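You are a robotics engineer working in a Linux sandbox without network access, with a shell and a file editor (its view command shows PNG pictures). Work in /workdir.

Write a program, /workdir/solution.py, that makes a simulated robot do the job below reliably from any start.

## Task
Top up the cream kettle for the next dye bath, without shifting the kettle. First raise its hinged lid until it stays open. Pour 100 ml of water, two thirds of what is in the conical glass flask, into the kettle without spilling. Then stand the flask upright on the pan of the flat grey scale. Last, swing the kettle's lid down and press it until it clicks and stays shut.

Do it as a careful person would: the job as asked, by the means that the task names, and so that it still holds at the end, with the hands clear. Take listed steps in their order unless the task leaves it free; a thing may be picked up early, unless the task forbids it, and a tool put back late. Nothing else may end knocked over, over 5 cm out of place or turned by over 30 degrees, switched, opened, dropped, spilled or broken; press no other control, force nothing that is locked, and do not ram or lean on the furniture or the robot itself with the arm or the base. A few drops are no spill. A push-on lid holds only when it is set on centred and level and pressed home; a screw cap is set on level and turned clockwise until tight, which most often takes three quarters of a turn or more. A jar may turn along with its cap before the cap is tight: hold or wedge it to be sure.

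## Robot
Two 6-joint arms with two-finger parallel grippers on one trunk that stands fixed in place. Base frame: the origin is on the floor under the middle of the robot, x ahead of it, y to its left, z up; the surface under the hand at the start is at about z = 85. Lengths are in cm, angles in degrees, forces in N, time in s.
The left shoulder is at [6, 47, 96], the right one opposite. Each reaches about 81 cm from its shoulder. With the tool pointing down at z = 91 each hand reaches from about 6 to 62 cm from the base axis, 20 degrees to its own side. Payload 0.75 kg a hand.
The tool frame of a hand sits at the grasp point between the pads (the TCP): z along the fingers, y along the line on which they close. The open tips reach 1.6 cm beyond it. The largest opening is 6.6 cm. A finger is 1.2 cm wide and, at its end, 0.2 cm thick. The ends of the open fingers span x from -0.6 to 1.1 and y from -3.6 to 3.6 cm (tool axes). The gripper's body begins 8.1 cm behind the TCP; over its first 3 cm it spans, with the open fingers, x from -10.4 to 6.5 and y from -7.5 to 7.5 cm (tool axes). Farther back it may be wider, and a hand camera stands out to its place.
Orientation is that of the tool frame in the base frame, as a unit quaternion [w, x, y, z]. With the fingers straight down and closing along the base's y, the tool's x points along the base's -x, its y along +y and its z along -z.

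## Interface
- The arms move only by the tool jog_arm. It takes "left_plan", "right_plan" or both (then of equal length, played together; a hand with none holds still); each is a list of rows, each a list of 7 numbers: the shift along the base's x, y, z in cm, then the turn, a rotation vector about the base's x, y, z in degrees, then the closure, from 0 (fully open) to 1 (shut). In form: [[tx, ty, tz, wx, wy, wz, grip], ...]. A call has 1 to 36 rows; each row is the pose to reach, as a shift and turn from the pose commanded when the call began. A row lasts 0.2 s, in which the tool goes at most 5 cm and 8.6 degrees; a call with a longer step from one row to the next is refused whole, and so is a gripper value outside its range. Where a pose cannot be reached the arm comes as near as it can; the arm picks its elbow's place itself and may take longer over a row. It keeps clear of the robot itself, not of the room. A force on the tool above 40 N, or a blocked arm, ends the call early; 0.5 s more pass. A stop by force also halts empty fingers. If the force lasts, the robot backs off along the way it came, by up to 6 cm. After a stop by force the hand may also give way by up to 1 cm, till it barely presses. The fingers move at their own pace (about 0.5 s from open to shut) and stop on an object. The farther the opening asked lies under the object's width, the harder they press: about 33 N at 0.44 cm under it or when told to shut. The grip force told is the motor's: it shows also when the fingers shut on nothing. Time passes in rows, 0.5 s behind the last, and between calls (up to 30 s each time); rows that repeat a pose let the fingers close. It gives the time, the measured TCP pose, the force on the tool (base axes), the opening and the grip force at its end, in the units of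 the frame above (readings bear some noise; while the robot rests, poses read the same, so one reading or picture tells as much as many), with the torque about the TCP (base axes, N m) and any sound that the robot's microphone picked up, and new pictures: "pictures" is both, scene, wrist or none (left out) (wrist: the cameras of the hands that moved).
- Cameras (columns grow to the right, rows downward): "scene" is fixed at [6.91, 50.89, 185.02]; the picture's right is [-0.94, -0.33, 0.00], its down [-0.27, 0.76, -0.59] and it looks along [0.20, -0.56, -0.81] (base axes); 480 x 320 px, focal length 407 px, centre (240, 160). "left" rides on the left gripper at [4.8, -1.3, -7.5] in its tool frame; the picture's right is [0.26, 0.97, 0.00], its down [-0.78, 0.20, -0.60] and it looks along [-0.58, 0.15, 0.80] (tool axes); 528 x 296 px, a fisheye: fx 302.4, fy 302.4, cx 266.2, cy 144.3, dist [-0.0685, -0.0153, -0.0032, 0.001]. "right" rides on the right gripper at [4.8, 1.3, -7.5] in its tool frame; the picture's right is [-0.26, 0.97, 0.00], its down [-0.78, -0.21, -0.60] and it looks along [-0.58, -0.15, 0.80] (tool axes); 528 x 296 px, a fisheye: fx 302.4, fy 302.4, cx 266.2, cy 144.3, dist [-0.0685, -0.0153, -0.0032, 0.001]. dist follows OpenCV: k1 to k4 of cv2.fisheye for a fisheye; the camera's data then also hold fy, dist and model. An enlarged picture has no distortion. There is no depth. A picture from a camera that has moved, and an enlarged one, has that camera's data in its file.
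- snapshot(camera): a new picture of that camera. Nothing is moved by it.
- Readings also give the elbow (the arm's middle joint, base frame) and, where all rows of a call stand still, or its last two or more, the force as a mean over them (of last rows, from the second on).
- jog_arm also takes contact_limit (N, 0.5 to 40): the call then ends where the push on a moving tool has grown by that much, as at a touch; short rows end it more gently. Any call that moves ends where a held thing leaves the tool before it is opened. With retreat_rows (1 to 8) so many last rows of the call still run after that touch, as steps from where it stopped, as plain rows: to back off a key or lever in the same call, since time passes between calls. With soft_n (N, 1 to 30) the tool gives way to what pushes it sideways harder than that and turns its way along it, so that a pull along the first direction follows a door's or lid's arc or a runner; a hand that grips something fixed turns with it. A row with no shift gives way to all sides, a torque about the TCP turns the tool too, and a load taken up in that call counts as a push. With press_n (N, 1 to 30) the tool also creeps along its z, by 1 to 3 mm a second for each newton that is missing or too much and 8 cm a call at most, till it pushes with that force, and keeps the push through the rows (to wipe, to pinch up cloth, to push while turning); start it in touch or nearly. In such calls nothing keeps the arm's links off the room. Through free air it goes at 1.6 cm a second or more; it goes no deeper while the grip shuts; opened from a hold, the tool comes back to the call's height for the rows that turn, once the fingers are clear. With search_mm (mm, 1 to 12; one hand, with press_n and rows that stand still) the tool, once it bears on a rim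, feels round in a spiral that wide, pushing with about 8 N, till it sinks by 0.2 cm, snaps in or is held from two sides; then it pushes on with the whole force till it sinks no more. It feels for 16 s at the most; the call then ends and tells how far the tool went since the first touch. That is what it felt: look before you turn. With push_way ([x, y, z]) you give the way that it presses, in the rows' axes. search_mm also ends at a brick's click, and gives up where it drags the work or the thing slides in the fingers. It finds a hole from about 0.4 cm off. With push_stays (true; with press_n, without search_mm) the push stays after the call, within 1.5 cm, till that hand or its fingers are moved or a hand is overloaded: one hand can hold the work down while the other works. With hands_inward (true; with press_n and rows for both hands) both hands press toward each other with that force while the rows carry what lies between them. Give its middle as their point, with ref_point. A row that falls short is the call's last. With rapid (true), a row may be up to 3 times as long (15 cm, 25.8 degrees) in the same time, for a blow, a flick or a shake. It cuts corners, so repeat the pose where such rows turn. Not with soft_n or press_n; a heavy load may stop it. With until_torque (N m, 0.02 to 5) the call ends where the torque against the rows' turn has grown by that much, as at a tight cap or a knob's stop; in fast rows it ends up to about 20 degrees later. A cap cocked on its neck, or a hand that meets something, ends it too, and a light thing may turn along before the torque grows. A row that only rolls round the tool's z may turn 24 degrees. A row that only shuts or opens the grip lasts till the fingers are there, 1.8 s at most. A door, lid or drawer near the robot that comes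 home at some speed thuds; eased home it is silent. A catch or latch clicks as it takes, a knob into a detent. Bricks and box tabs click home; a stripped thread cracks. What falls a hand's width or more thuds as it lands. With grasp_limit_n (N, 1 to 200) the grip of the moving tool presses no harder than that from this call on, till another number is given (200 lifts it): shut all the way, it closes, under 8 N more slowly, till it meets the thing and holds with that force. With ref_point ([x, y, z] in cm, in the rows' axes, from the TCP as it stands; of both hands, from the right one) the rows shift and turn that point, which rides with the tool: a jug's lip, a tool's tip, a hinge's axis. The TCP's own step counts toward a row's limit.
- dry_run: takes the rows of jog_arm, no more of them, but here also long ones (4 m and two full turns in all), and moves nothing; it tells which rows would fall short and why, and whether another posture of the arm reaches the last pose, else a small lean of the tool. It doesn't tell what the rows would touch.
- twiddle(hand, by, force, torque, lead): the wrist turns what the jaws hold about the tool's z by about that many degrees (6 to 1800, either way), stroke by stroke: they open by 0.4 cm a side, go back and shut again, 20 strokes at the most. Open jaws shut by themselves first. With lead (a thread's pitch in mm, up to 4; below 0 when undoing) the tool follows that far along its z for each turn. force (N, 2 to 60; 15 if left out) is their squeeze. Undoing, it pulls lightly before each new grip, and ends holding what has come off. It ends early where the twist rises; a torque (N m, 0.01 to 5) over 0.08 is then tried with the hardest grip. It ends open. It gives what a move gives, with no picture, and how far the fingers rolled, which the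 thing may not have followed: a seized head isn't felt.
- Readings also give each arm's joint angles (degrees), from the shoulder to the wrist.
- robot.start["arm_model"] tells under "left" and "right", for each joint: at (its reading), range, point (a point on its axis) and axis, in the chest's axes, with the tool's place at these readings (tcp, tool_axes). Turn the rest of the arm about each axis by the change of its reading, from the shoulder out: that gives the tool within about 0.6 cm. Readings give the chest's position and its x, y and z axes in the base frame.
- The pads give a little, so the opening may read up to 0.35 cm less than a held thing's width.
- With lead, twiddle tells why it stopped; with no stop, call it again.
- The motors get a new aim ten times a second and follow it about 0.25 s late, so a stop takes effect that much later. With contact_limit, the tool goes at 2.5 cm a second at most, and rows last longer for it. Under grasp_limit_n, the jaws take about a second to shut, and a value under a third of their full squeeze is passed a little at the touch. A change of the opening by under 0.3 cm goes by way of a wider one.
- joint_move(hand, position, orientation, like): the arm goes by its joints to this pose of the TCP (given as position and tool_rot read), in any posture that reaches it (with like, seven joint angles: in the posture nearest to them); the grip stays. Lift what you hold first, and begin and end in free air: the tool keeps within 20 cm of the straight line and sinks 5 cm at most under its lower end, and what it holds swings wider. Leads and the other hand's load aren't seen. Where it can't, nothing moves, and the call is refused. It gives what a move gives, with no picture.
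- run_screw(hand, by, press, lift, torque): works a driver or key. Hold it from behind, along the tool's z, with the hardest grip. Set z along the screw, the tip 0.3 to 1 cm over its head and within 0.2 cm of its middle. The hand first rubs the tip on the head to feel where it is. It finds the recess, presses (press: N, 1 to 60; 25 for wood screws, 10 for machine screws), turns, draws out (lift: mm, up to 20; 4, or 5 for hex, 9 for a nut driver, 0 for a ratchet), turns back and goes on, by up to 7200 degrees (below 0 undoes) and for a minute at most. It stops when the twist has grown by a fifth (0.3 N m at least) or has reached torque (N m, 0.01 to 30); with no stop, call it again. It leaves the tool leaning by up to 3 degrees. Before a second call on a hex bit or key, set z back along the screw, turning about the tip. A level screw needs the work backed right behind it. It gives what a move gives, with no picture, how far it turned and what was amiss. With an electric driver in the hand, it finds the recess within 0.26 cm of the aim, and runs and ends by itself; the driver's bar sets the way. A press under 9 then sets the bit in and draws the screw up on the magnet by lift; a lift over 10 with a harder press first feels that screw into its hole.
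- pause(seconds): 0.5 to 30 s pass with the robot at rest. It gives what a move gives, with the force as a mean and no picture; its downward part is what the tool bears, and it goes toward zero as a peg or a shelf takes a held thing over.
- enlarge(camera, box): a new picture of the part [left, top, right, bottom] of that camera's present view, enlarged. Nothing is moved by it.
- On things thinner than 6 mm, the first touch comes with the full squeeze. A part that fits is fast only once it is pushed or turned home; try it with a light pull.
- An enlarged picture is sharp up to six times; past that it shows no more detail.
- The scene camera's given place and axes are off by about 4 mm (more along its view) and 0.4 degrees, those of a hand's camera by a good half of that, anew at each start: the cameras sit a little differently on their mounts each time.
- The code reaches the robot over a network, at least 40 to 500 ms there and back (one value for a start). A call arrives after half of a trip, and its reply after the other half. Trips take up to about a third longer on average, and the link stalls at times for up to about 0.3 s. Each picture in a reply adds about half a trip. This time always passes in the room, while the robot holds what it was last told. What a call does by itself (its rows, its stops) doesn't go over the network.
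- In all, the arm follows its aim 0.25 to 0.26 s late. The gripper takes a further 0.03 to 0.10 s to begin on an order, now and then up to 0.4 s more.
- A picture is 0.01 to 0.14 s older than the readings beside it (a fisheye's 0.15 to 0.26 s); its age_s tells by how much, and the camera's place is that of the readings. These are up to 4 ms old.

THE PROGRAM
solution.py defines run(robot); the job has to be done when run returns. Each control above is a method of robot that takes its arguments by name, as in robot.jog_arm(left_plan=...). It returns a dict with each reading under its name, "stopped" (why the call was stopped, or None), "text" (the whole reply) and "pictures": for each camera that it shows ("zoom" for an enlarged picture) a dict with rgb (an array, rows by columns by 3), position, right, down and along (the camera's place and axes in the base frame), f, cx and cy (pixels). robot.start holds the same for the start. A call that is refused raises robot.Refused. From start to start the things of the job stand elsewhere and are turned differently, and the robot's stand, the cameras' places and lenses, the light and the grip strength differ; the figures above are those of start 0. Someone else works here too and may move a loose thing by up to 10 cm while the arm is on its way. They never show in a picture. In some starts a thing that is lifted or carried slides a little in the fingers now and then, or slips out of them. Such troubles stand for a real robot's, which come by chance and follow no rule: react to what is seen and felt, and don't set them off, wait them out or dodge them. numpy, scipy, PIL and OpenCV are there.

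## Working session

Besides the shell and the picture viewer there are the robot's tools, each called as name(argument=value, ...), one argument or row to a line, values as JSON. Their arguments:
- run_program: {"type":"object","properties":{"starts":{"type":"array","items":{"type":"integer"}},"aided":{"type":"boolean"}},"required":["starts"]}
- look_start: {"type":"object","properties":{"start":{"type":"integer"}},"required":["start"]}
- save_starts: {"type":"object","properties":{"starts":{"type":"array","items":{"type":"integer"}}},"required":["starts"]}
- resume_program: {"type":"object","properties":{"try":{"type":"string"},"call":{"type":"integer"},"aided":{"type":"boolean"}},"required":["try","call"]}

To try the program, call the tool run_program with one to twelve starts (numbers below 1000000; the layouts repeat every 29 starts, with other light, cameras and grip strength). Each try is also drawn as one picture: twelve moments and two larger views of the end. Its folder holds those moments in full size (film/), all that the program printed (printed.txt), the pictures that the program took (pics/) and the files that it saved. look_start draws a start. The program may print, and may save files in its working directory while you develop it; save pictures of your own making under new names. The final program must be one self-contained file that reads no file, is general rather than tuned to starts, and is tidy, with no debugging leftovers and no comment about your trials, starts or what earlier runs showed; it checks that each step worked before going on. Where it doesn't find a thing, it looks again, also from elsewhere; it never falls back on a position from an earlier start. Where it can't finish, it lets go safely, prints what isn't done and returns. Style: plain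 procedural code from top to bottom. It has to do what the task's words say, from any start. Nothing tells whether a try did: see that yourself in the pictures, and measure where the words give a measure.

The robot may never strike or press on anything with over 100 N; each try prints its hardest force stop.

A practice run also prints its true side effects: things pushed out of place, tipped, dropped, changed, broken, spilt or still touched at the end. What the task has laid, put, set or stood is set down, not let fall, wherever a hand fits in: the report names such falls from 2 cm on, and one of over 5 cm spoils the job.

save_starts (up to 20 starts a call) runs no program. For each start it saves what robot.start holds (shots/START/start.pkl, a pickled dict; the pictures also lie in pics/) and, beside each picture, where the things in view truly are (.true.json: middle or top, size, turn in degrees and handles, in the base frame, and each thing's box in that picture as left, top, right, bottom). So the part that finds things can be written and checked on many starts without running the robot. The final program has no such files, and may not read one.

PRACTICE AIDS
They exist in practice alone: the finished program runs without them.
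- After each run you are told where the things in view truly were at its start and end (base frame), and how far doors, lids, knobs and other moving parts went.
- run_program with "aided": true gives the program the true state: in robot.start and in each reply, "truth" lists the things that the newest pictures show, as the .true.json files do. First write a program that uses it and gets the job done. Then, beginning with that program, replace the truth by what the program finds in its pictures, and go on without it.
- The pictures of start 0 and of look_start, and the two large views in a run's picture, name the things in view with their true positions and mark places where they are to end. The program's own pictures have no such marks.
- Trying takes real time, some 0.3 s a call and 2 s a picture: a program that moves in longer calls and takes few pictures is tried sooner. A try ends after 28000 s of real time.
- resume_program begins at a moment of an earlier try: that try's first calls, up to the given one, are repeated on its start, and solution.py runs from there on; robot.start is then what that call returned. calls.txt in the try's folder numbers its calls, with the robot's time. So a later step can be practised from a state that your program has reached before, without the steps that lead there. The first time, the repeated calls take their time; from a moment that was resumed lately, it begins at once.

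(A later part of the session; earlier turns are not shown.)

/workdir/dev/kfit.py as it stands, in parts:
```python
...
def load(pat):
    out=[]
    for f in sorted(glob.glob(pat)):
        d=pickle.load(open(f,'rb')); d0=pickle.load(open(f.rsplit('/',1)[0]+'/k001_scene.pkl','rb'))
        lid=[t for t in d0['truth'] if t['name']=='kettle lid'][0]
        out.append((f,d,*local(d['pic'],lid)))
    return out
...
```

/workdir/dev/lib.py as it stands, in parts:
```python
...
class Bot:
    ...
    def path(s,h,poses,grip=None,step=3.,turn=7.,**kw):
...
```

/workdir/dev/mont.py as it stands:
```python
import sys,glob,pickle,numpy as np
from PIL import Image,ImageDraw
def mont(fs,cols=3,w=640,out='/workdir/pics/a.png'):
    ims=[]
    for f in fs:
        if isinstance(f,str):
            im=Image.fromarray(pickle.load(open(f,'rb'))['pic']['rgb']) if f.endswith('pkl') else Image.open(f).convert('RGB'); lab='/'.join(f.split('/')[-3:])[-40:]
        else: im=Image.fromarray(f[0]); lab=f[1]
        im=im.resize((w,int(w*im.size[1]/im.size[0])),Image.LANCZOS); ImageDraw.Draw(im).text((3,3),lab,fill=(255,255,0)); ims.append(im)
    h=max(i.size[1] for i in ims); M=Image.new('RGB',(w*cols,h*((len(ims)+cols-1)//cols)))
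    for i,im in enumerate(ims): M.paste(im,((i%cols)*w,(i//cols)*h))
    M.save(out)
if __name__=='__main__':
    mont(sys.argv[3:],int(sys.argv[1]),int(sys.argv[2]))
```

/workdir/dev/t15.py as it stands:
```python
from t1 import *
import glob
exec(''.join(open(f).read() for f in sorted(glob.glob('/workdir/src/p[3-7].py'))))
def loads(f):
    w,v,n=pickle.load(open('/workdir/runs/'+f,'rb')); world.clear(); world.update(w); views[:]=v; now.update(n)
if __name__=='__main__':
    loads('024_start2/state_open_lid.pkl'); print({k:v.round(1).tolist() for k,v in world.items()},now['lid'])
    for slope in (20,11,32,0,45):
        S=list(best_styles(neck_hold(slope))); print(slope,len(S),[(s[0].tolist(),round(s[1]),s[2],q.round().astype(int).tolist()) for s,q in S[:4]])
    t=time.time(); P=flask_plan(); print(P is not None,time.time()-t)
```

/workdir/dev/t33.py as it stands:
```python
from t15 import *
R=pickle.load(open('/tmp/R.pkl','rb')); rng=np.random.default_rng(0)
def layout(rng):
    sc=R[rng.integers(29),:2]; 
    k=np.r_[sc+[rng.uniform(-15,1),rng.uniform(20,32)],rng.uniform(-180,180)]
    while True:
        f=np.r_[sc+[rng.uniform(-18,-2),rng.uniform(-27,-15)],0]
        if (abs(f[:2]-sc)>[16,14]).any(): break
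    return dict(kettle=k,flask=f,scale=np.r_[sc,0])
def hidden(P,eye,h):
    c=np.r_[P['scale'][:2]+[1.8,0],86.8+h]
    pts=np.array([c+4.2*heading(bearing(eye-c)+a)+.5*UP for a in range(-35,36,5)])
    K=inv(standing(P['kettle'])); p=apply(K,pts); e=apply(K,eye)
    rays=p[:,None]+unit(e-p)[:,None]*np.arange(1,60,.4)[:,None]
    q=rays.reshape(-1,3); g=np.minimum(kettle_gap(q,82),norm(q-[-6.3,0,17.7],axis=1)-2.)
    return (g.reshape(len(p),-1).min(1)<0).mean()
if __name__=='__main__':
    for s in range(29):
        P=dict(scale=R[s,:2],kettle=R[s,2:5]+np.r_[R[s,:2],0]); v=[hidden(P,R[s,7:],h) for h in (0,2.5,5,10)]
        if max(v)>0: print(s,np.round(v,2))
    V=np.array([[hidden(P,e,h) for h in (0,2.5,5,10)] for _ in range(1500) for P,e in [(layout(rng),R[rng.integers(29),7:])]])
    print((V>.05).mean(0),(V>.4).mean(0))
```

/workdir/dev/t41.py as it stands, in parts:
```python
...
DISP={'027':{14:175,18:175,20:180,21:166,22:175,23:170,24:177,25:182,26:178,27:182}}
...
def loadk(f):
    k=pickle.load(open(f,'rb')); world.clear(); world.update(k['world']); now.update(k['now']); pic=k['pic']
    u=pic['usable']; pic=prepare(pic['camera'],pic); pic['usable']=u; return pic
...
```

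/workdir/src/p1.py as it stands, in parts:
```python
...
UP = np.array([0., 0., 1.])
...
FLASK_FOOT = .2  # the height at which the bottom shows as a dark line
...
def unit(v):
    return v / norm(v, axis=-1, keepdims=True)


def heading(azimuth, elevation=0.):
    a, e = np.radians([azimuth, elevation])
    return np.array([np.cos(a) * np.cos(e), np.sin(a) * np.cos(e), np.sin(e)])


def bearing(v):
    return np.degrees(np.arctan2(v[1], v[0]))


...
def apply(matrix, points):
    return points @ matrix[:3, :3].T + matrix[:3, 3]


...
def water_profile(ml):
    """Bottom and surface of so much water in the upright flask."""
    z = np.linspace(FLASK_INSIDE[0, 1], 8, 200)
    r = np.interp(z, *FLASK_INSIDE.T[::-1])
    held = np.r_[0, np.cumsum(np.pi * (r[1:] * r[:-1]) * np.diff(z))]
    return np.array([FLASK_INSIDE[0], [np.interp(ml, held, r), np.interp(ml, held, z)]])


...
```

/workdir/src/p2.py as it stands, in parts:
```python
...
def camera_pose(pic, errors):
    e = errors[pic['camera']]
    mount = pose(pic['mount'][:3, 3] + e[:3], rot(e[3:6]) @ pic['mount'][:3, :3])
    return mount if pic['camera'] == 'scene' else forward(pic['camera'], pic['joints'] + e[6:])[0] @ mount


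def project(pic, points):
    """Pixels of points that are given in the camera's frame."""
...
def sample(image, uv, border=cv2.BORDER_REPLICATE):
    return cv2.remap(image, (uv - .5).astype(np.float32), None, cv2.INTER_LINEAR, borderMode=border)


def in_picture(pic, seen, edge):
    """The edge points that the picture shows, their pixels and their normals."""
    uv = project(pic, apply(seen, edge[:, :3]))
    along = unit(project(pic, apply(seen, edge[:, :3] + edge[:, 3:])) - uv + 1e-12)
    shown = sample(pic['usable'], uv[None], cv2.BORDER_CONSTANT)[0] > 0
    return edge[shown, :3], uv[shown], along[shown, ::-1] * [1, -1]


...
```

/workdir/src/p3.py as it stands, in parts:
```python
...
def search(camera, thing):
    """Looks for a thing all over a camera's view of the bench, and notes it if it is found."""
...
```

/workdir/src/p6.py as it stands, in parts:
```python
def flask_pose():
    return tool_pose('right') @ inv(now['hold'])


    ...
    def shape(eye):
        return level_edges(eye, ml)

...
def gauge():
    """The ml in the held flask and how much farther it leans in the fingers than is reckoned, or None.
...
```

View /workdir/pics/a.png

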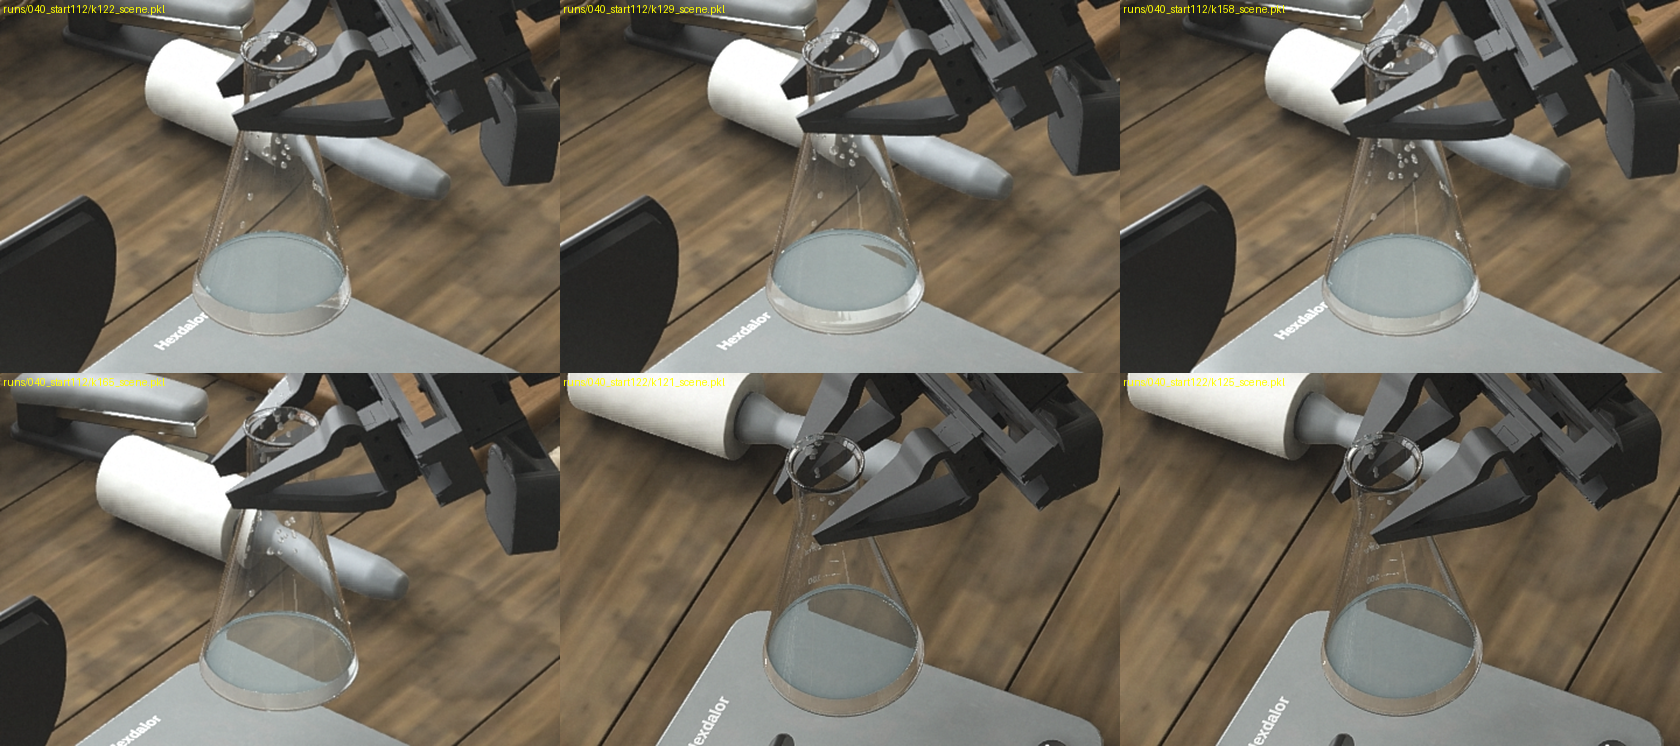

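```bash
cd /workdir/dev; cat t44.py; echo ------; cat t46.py; echo -----; cat t45.py | head -40
```

```text
from t41 import *
import sys
G=gauge.__globals__; _ns=near_side; last=[]
def ns(pic,seen,profile):
    near = np.array([heading(bearing(inv(seen)[:3, 3]) + a) for a in range(-70, 71)])
    wall = near * profile[:, :1, None] + profile[:, 1:, None] * UP
    last.append(sample(pic['rgb'], project(pic, apply(seen, wall)))); return _ns(pic,seen,profile)
G['near_side']=ns
out=[]
for d in sys.argv[1:]:
    f=gauge_pics('/workdir/runs/'+d)[-2][0]; pic=loadk(f); G['photograph']=lambda *a: pic; print(d,gauge())
    im=cv2.resize(last[-1],None,fx=3,fy=3); im[120,::6]=(255,0,0); im[:,[105,318]]=(0,0,255); out.append(np.pad(im,((0,560-len(im)),(0,6),(0,0))))
cv2.imwrite('/workdir/pics/a.png',np.hstack(out)[...,::-1])
------
from t41 import *
G=gauge.__globals__
pic=loadk(gauge_pics('/workdir/runs/027_start28')[0][0]); now['scene picture']=pic
goal=pose(-5*UP)@flask_pose(); print(joints('right').round(), bearing(goal[:,0]))
for shift in ((0,0,5),(0,0,11),(0,0,18),(0,0,24),(8,-6,6),(8,-6,14),(-8,-3,6),(-8,-3,14),(0,-10,6),(0,-10,14),(10,5,6)):
    line=str(shift).ljust(14)
    for turn in range(-90,61,15):
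        flask = pose(shift) @ goal @ pose(turn=turn * UP); path = carry_path(joints('right'), flask, now['hold'])
        Q=inverse('right',flask@now['hold'])
        line+=f' {turn}:'+('P' if path else '-')+('V' if Q and in_sight(flask,Q[0]) else '-')
    print(line)
-----
from t33 import *
part=int(sys.argv[1]); t0=time.time(); n=0
G=gauge.__globals__
for s in range(part,int(sys.argv[2]),2):
    rng=np.random.default_rng([s,5]); reset(); world.update(layout(rng)); out=[]; n+=1
    for h in SIDE: world[h][6:]=rng.normal(0,[1,1,1,2.5,1.5,1.5])
    eye=R[rng.integers(29),7:]
    W={k:world[k].round(0).astype(int).tolist() for k in ('kettle','flask','scale')}
    now['lid']=82.; P=flask_plan()
    if not P: print(s,W,'FAIL flask',flush=True); continue
    hold,q,(style,q1,way)=P; now['hold']=hold
    tipp=trace('right',way[-1],[pouring(style,t)@hold for t in range(5,98,4)],strict=False)
    down,goal=set_down_path(way[-1],hold)
    G['joints']=lambda h: down[-1] if h=='right' else PARKED
    now['scene picture']=dict(camera='scene',mount=pose(eye))
    V=list(itertools.islice(show_flask(goal),2))
    back=V and bool(pour_plan([V[0][0][-1]],hold,False) or pour_plan([V[0][0][-1]],hold,True))
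    print(s,W,'elbow way',round(min(p[2] for p in way)),'tip',round(min(p[2] for p in tipp)),'tipped',round(tipp[-1][2]),'h',style[0][2],'views',len(V),V and np.round(difference(goal,V[0][1],0)[[2,5]]).tolist(),back,'' if V else eye.round(),flush=True)
print(n,time.time()-t0)
```

```bash
cd /workdir/dev; cat t41.py; python3 disp.py 025 026 027 028 029 030 031 032 033 034 039; ls -d ../runs/0{25,26,27,28,29,30,31,32,33,34,39}_* | tr '\n' ' '
```

```text
from t15 import *
import re
DISP={'027':{14:175,18:175,20:180,21:166,22:175,23:170,24:177,25:182,26:178,27:182}}
def gauge_pics(d):
    """[(pkl, logged value)] groups"""
    out=[];n=None
    for l in open(d+'/log.txt'):
        if m:=re.search(r' call (\d+) pause',l): n=int(m[1])
        if m:=re.search(r'<< gauge (\S+)',l): out.append((f'{d}/k{n+1:03d}_scene.pkl',m[1]))
    return [g for g in out if pickle.load(open(g[0],'rb'))['now']['hold'] is not None]
def loadk(f):
    k=pickle.load(open(f,'rb')); world.clear(); world.update(k['world']); now.update(k['now']); pic=k['pic']
    u=pic['usable']; pic=prepare(pic['camera'],pic); pic['usable']=u; return pic
if __name__=='__main__':
    ims=[]
    for s,g in DISP['027'].items():
        G=gauge_pics(f'/workdir/runs/027_start{s}')[-3:]
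        pic=loadk(G[1][0]); cam=camera_pose(pic,world)
        f=fit_flask(pic,flask_pose(),g-125); F=cam@f['seen']; near=heading(bearing(inv(f['seen'])[:3,3]))
        tr=[t for t in now['truth'] if t['name']=='conical flask'][0]
        print(s,g-125,[x[1] for x in G],'q',round(f['quality'],2),'fit axis',np.degrees(F[:2,2]).round(1),'model axis',np.degrees(flask_pose()[:2,2]).round(1),'true tilt',tr['tilt'],'near az',round(bearing(near)),'elev',round(np.degrees(np.arcsin(unit(cam[:3,3]-F[:3,3])[2]))))
        im=cv2.resize(pic['rgb'],None,fx=2,fy=2,interpolation=cv2.INTER_CUBIC); cv2.imwrite(f'/tmp/g{s}.png',im[:,240:720,::-1])
    print(tr)
../runs/025_start12 ../runs/025_start13 ../runs/025_start16 ../runs/025_start17 ../runs/025_start19 ../runs/025_start2 ../runs/025_start6 ../runs/025_start7 ../runs/026_start10 ../runs/026_start11 ../runs/026_start12 ../runs/026_start7 ../runs/026_start8 ../runs/026_start9 ../runs/027_start14 ../runs/027_start15 ../runs/027_start18 ../runs/027_start20 ../runs/027_start21 ../runs/027_start22 ../runs/027_start23 ../runs/027_start24 ../runs/027_start25 ../runs/027_start26 ../runs/027_start27 ../runs/027_start28 ../runs/028_start15 ../runs/029_start15 ../runs/030_start15 ../runs/031_start15 ../runs/032_start15 ../runs/032_start28 ../runs/032_start60 ../runs/032_start66 ../runs/032_start72 ../runs/032_start74 ../runs/032_start81 ../runs/032_start83 ../runs/033_start15 ../runs/034_start15 ../runs/039_start100 ../runs/039_start27 ../runs/039_start74 
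```

View /workdir/pics/a.png

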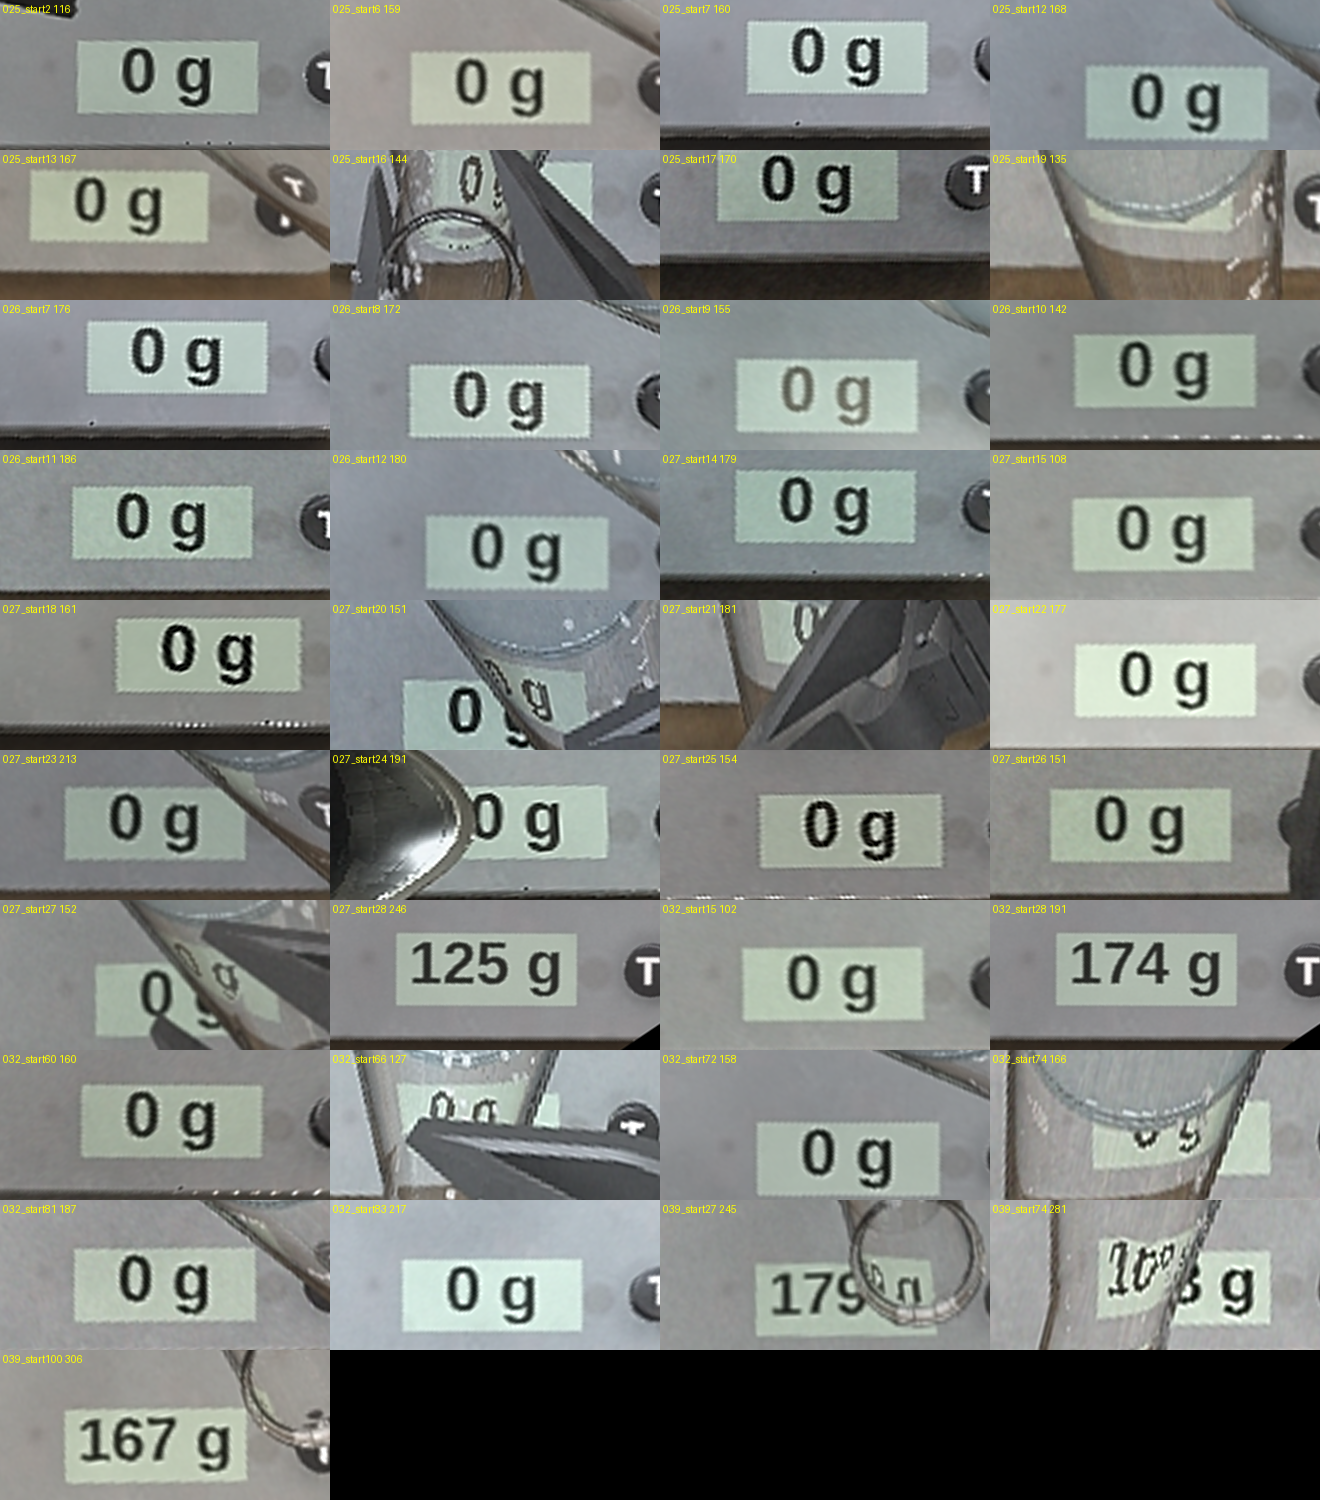

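```bash
cd /workdir/dev; python3 mont.py 7 230 ../runs/0{25,26,32,39}_*/display.png ../runs/040_start119/display.png; grep -h "DISP\[" t4[2-3].py | head
```

```text
DISP['026']={10:0}
    print(line,DISP['027'].get(int(d.split('start')[1]),125)-125)
```

View /workdir/pics/a.png

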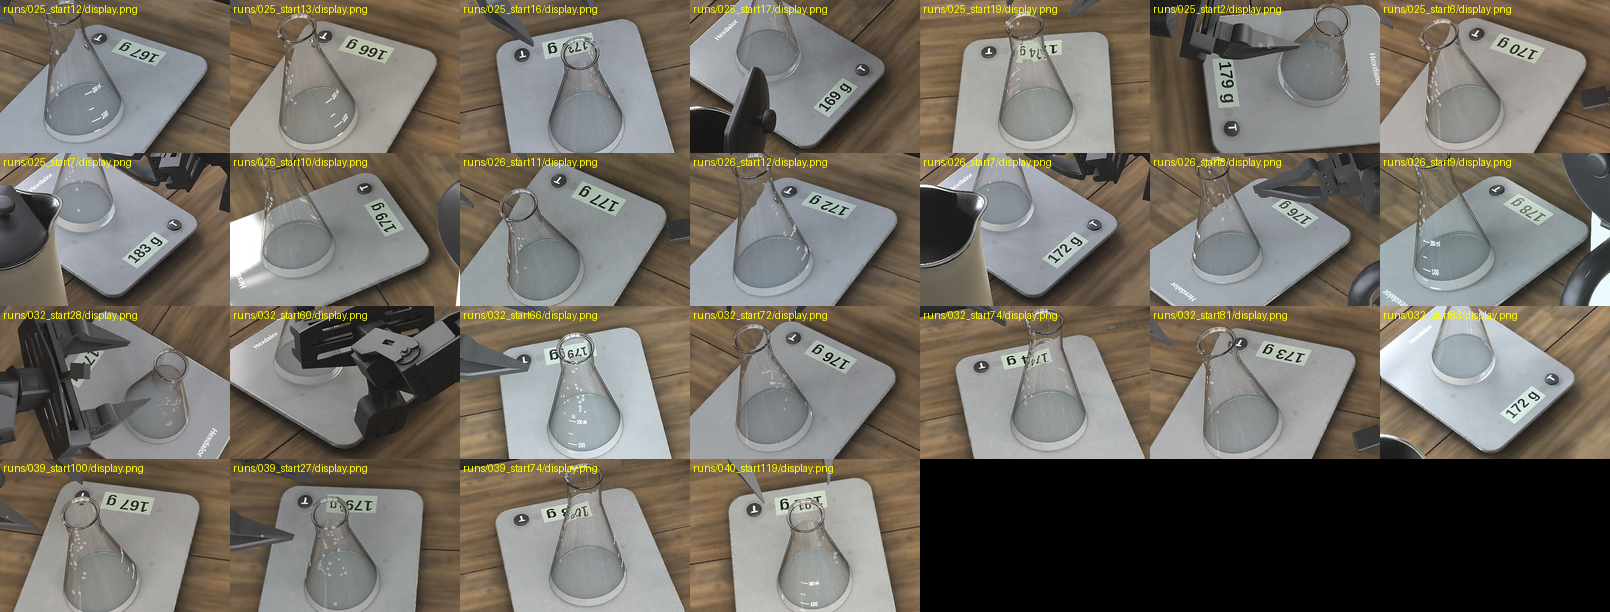

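```bash
cd /workdir/dev; cat > t73.py <<'E'
from t41 import *
DISP.update({'025':{12:167,13:166,17:169,2:179,6:170,7:183,19:174},'026':{10:179,11:177,12:172,7:172,8:176,9:178},'032':{28:174,66:179,72:176,74:174,81:173,83:172},'039':{100:167,27:179},
 '040':{112:166,113:179,114:176,115:173,116:173,118:178,121:175,122:178,123:172}})
def last_group(d):
    out=[];n=None
    for l in open(d+'/log.txt'):
        if '<< pour' in l: out=[]
        if m:=re.search(r' call (\d+) pause',l): n=int(m[1])
        if re.search(r'<< gauge',l): out.append(f'{d}/k{n+1:03d}_scene.pkl')
    import os
    return [f for f in out if os.path.exists(f) and pickle.load(open(f,'rb'))['now']['hold'] is not None]
CASES=[(f'{r}_start{s}',g-125) for r in sorted(DISP) for s,g in DISP[r].items()]
G=gauge.__globals__
if __name__=='__main__':
    for d,ml in CASES:
        res=[]
        for f in last_group('/workdir/runs/'+d):
            pic=loadk(f); G['photograph']=lambda *a: pic; r=gauge(); res.append('None' if r is None else f'{r[0]-ml:+.0f}/{r[1]:.1f}')
        print(d,ml,*res,flush=True)
E
time python3 t73.py
```

```text
025_start12 42
025_start13 41
025_start17 44
025_start2 54
025_start6 45
025_start7 58
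025_start19 49
026_start10 54 +1/-0.4 -1/-0.2 -0/-0.3
026_start11 52 -1/-0.0 -1/0.0 -1/0.1
026_start12 47 +0/-0.3 -0/-0.1 +0/-0.2
026_start7 47 +1/-0.0 +1/0.1 +1/-0.0
026_start8 51 +3/-0.4 +3/-0.7 +3/-0.7
026_start9 53 +1/-4.2 +3/-4.7 +1/-4.4
027_start14 50 +0/-0.9 +0/-0.9 +1/-0.9
027_start18 50 +2/0.2 +7/-0.7 -0/0.3
027_start20 55 -0/-0.0 -1/-0.2 -1/0.1
027_start21 41 -0/-0.6 -0/-0.5 -2/-0.5
027_start22 50 +2/-1.0 +2/-0.9 +2/-0.9
027_start23 45 +10/-5.0 +9/-5.0 +9/-4.8
027_start24 52 -5/-6.1 -6/-6.0 -6/-6.2
027_start25 57 +15/-7.8 +17/-8.2 +16/-8.2
027_start26 53 +1/-0.0 -1/0.5 -1/0.8
027_start27 57 +2/-3.6 +2/-3.6 +2/-3.6
032_start28 49 -1/0.3 -1/0.3 -2/0.3
032_start66 54 -1/0.0 -0/-0.1 -1/0.0
032_start72 51 +0/0.0 +1/0.1 +1/-0.1
032_start74 49 +1/-0.4 -0/0.1 +0/-0.2
032_start81 48 -1/0.6 -0/0.3 -1/0.6
032_start83 47 +2/0.2 +1/0.3 +1/0.3
039_start100 42 +3/-2.7 +4/-2.8 +3/-2.7 -2/1.2 +1/0.6 +2/0.4
039_start27 54 -1/-1.1 -0/-1.3 +0/-1.4
040_start112 41 -31/8.3 -31/8.4 -31/8.4 +13/-0.6 +13/-0.6 +13/-0.6
040_start113 54 -1/0.5 -1/0.5 -1/0.5
040_start114 51 +2/-1.1 +3/-1.2 +4/-1.3
040_start115 48 +2/-1.2 +3/-1.1 +4/-1.4
040_start116 48 +2/-3.3 +4/-3.5 +3/-3.4 -1/1.1 -0/0.7 +3/-0.3 +1/0.8
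040_start118 53 -1/0.8 -2/1.1 -1/1.0
040_start121 50 -0/-0.5 +0/-0.5 +3/-1.0
040_start122 53 +0/-1.4 -1/-1.3 -12/-1.2 -14/-1.4 -13/-1.2
040_start123 47 +1/0.5 +2/0.5 +1/0.6
real	0m28.210s
user	0m25.457s
sys	0m2.839s
```

```bash
cd /workdir/dev; cat > t74.py <<'E'
from t73 import *
import sys
from PIL import Image,ImageDraw
_ns=near_side; last=[]
def ns(pic,seen,profile):
    near = np.array([heading(bearing(inv(seen)[:3, 3]) + a) for a in range(-80, 81)])
    wall = near * profile[:, :1, None] + profile[:, 1:, None] * UP
    s=_ns(pic,seen,profile); last.append((sample(pic['rgb'], project(pic, apply(seen, wall))),s,seen)); return s
G['near_side']=ns
out=[]
for a in sys.argv[1:]:
    d,k=a.split(':'); f=last_group('/workdir/runs/'+d)[int(k)]; pic=loadk(f); G['photograph']=lambda *a: pic; r=gauge(); ml=dict(CASES)[d]
    im,s,seen=last[-1]; im=cv2.resize(im,None,fx=2,fy=3); im[120,::6]=(255,0,0); im[:,[90,232]]=(0,0,255)
    y=int(120+150*(water_profile(ml)[1,1]-FLASK_FOOT)); im[min(y,len(im)-1),::6]=(0,255,0)
    im=np.pad(im,((0,460-len(im)),(0,90),(0,0)))[:460]
    cv2.polylines(im,[np.c_[325+(s-s.min())/np.ptp(s)*80,np.arange(len(s))*3].astype(np.int32)],False,(255,255,0))
    z=cv2.resize(pic['rgb'][:, 110:370],(im.shape[1],int(im.shape[1]*320/260)),interpolation=cv2.INTER_CUBIC)
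    I=Image.fromarray(np.vstack([im,z])); ImageDraw.Draw(I).text((3,3),f'{a} true {ml} got {np.round(r,1)}',fill=(255,255,0)); out.append(np.array(I))
cv2.imwrite('/workdir/pics/a.png',np.hstack(out)[...,::-1])
E
python3 t74.py 040_start112:0 040_start112:4 040_start122:0 040_start122:3
```

```text
Traceback (most recent call last):
  File "/workdir/dev/t74.py", line 15, in <module>
    im=np.pad(im,((0,460-len(im)),(0,90),(0,0)))[:460]
       ~~~~~~^^^^^^^^^^^^^^^^^^^^^^^^^^^^^^^^^^^
ValueError: index can't contain negative values
```

View /workdir/pics/a.png

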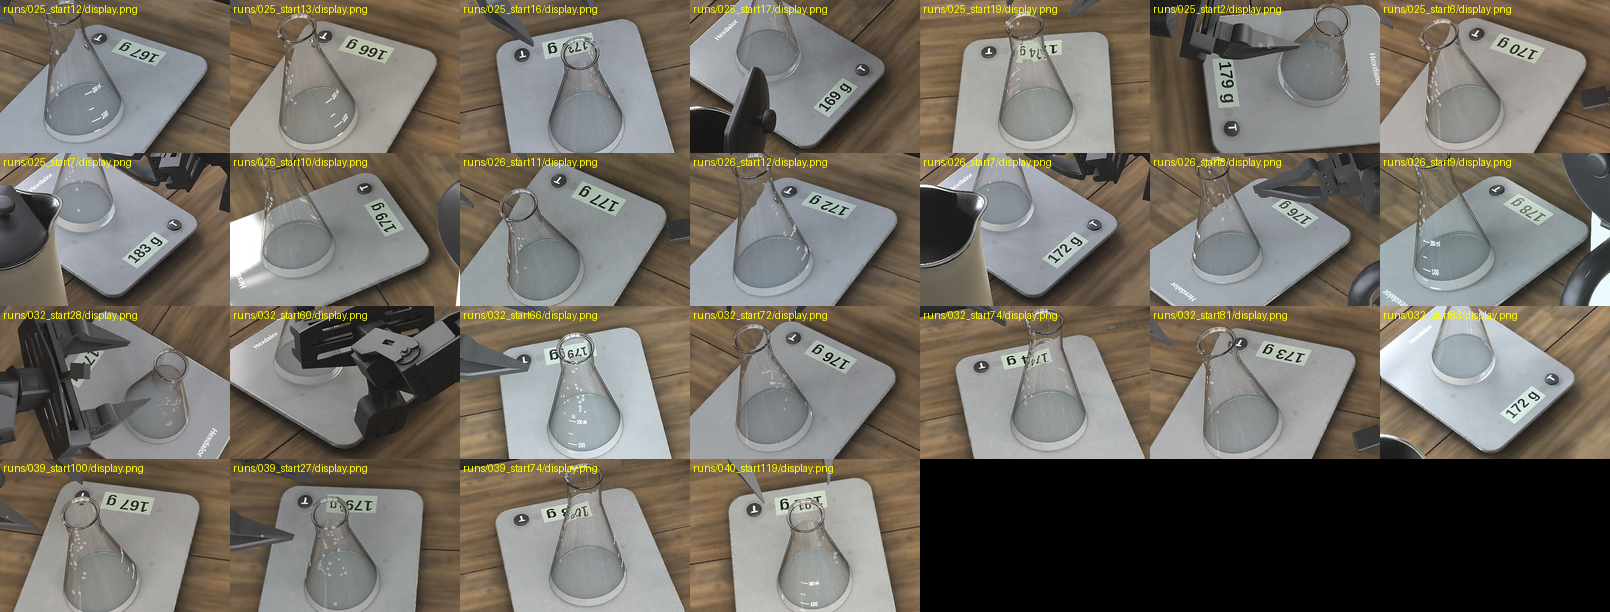

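```bash
cd /workdir/dev; sed -i 's/(0,460-len(im))/(0,460)/' t74.py; python3 t74.py 040_start112:0 040_start112:4 040_start122:0 040_start122:3
```

```text
(no output)
```

View /workdir/pics/a.png

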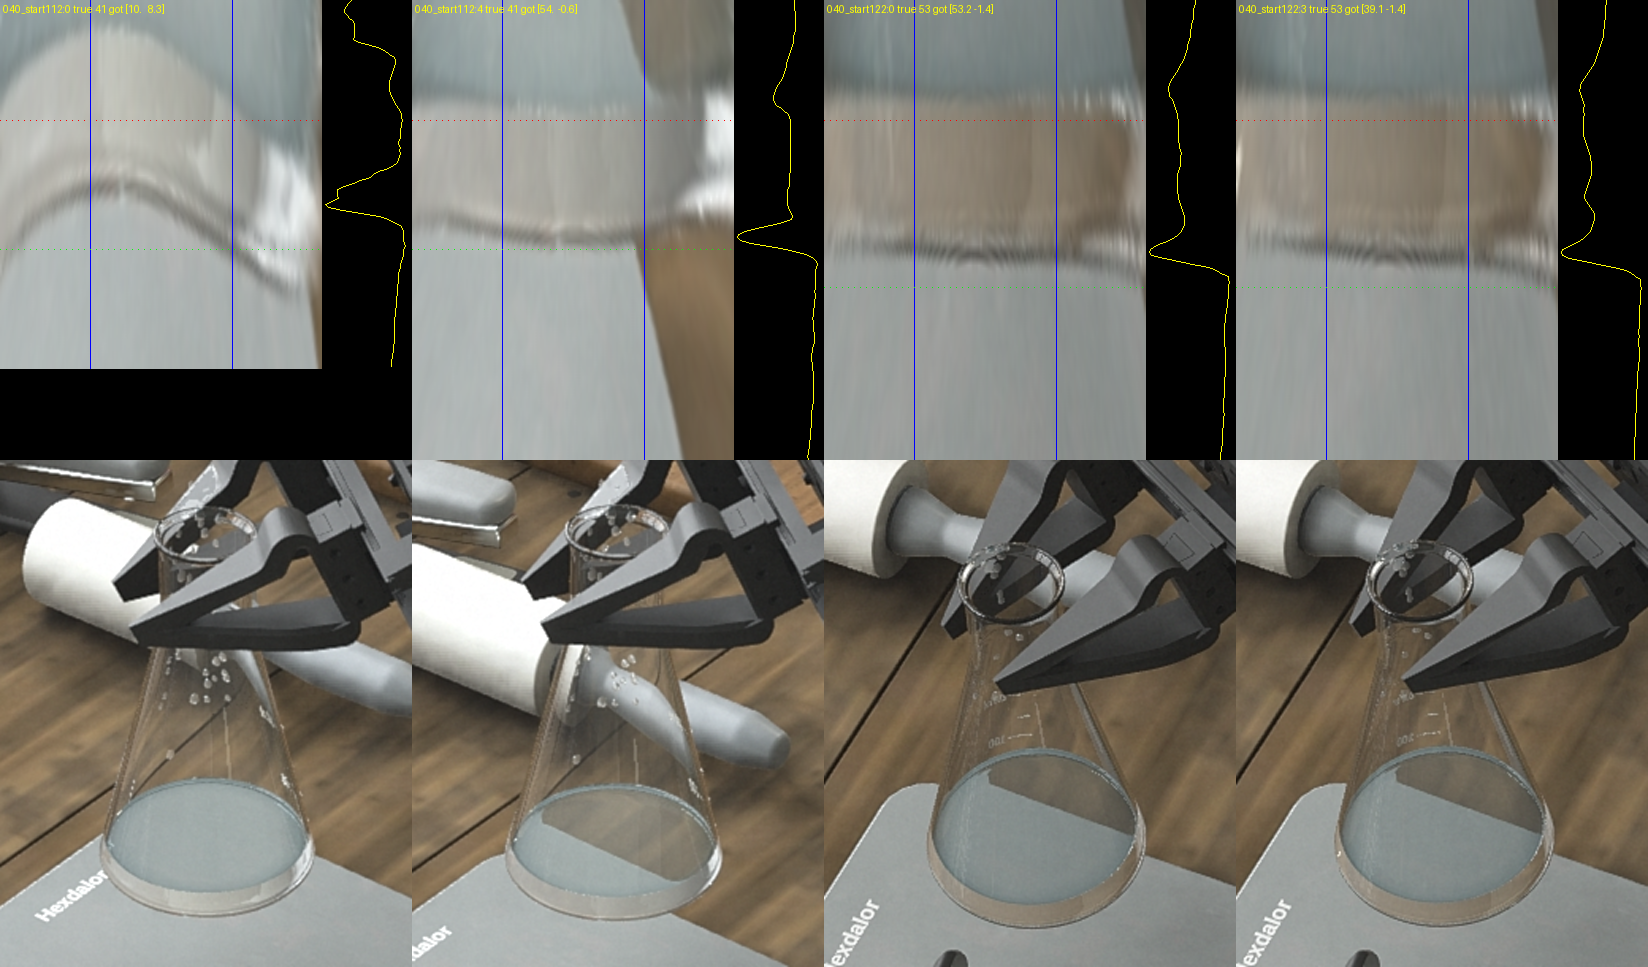

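```bash
cd /workdir/dev; cat > t75.py <<'E'
from t73 import *
import sys
from PIL import Image,ImageDraw
_fit=fit; fits=[]
def fit2(pic,seen,shape,middle,*a):
    r=_fit(pic,seen,shape,middle,*a)
    if middle==0: fits.append((pic,r,shape))
    return r
G['fit']=fit2
_fr=fit_ring; rings_=[]
def fr(pic,place,shape):
    r=_fr(pic,place,shape); rings_.append((place,*r)); return r
G['fit_ring']=fr
out=[]
if len(sys.argv)>1:
  for a in sys.argv[1:]:
    d,k=a.split(':'); f=(last_group('/workdir/runs/'+d)[int(k)] if len(k)<3 else f'/workdir/runs/{d}/k{k}_scene.pkl'); pic=loadk(f); G['photograph']=lambda *a: pic; del fits[:]; r=gauge()
    im=cv2.resize(pic['rgb'],None,fx=3,fy=3,interpolation=cv2.INTER_CUBIC)
    for p,f,shape in (fits[0],fits[-1]):
        for u,v in in_picture(p,f['seen'],shape(inv(f['seen'])[:3,3]))[1][::2]*3: cv2.circle(im,(int(u),int(v)),1,(255,0,0),-1)
    out.append(im[:,500:940]); print(a,r,fits[0][1]['quality'],fits[-1][1]['quality'])
  cv2.imwrite('/workdir/pics/a.png',np.hstack(out)[...,::-1])
else:
  for d,ml in CASES:
    res=[]
    for f in last_group('/workdir/runs/'+d)[::3]:
        pic=loadk(f); G['photograph']=lambda *a: pic; del rings_[:]; r=gauge(); F=flask_pose(); ax=unit(rings_[0][1]-rings_[-1][1])
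        toward=bearing(F[:3,:3].T@(camera_pose(pic,world)[:3,3]-F[:3,3]))
        if r: print(d,f'err {r[0]-ml:+.0f} lean',np.degrees(ax@F[:3,:2]).round(1),'lip off',((rings_[0][1]-rings_[0][0])@F[:3,:2]).round(1),'q',round(rings_[0][2],2),round(rings_[-1][2],2),'view az',round(toward))
E
python3 t75.py; python3 t75.py 040_start112:122 040_start112:129 040_start112:0 040_start112:4
```

```text
026_start10 err +1 lean [-0.4  0.1] lip off [-0.2 -0. ] q 0.45 0.41 view az 5
026_start11 err -1 lean [-0.   0.5] lip off [-0.2  0. ] q 0.53 0.54 view az -5
026_start12 err +0 lean [-0.3  0.5] lip off [ 0.1 -0.1] q 0.5 0.48 view az 17
026_start7 err +1 lean [-0.  -0.4] lip off [ 0.3 -0.2] q 0.59 0.54 view az 100
026_start8 err +3 lean [-0.4 -1.4] lip off [ 0.1 -0.2] q 0.48 0.5 view az 67
026_start9 err +1 lean [-4.2  0.5] lip off [-1.   0.1] q 0.47 0.49 view az 6
027_start14 err +0 lean [-0.9 -1.6] lip off [ 0.2 -0.5] q 0.52 0.52 view az 88
027_start18 err +2 lean [ 0.2 -1. ] lip off [ 0.  -0.2] q 0.51 0.48 view az 64
027_start20 err -0 lean [-0.   0.5] lip off [0.  0.3] q 0.5 0.52 view az -50
027_start21 err -0 lean [-0.6 -0. ] lip off [0.1 0.2] q 0.53 0.51 view az -98
027_start22 err +2 lean [-1.  -0.7] lip off [ 0.1 -0.7] q 0.52 0.53 view az 28
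027_start23 err +10 lean [-5.  1.] lip off [-2.   0.4] q 0.48 0.52 view az -17
027_start24 err -5 lean [-6.1  0.2] lip off [-0.6 -0.4] q 0.54 0.52 view az 80
027_start25 err +15 lean [-7.8 -0.6] lip off [-2.  -0.3] q 0.46 0.5 view az 20
027_start26 err +1 lean [-0.  -0.3] lip off [-0.2  0.2] q 0.5 0.54 view az 36
027_start27 err +2 lean [-3.6  0.7] lip off [-0.7  0.7] q 0.51 0.5 view az -37
032_start28 err -1 lean [0.3 0.6] lip off [0.1 0.2] q 0.59 0.55 view az -118
032_start66 err -1 lean [ 0.  -0.5] lip off [-0.1  0. ] q 0.57 0.54 view az -55
032_start72 err +0 lean [0.  0.3] lip off [0.  0.2] q 0.5 0.45 view az 23
032_start74 err +1 lean [-0.4  0.6] lip off [-0.   0.1] q 0.5 0.48 view az -33
032_start81 err -1 lean [0.6 0.7] lip off [-0.2 -0.1] q 0.52 0.51 view az -8
032_start83 err +2 lean [0.2 0.4] lip off [ 0.1 -0.2] q 0.53 0.5 view az 80
039_start100 err +3 lean [-2.7  0.8] lip off [ 0.2 -0.2] q 0.55 0.48 view az -23
039_start100 err -2 lean [1.2 0.2] lip off [ 0.3 -0.2] q 0.52 0.56 view az -24
039_start27 err -1 lean [-1.1 -0.3] lip off [0.2 0.2] q 0.48 0.57 view az -53
040_start112 err -31 lean [8.3 9.7] lip off [2.  1.8] q 0.35 0.37 view az 78
040_start112 err +13 lean [-0.6 -5. ] lip off [-0.  -1.1] q 0.45 0.51 view az 77
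040_start113 err -1 lean [ 0.5 -0.1] lip off [-0.   0.2] q 0.53 0.59 view az 31
040_start114 err +2 lean [-1.1 -0.1] lip off [-0.1  0. ] q 0.5 0.48 view az -16
040_start115 err +2 lean [-1.2  0.1] lip off [-0.4  0.4] q 0.51 0.51 view az -19
040_start116 err +2 lean [-3.3  0.6] lip off [-0.5  0.2] q 0.48 0.46 view az -40
040_start116 err -1 lean [1.1 0.5] lip off [-0.4  0.2] q 0.45 0.45 view az -40
040_start116 err +1 lean [0.8 0.6] lip off [-0.5  0.2] q 0.47 0.47 view az -40
040_start118 err -1 lean [0.8 0.6] lip off [0.4 0.2] q 0.43 0.46 view az 68
040_start121 err -0 lean [-0.5  0.2] lip off [-0.1 -0. ] q 0.5 0.47 view az 21
040_start122 err +0 lean [-1.4 -0.8] lip off [ 0.3 -0.2] q 0.52 0.51 view az 60
040_start122 err -14 lean [-1.4 -0.5] lip off [ 0.2 -0.3] q 0.52 0.49 view az 60
040_start123 err +1 lean [ 0.5 -0.7] lip off [-0.3 -0.2] q 0.52 0.52 view az 18
040_start112:122 (np.float64(66.09022097918563), np.float64(-3.116769761989595)) 0.44664316798745834 0.5349628324041783
040_start112:129 (np.float64(69.21055986859106), np.float64(-0.026505566119229933)) 0.5045594474683627 0.6053042216337672
040_start112:0 (np.float64(10.0), np.float64(8.294753763571082)) 0.34920435918789466 0.367730713104504
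040_start112:4 (np.float64(53.99767466424861), np.float64(-0.6338467951807313)) 0.43548233655903207 0.503940790123528
```

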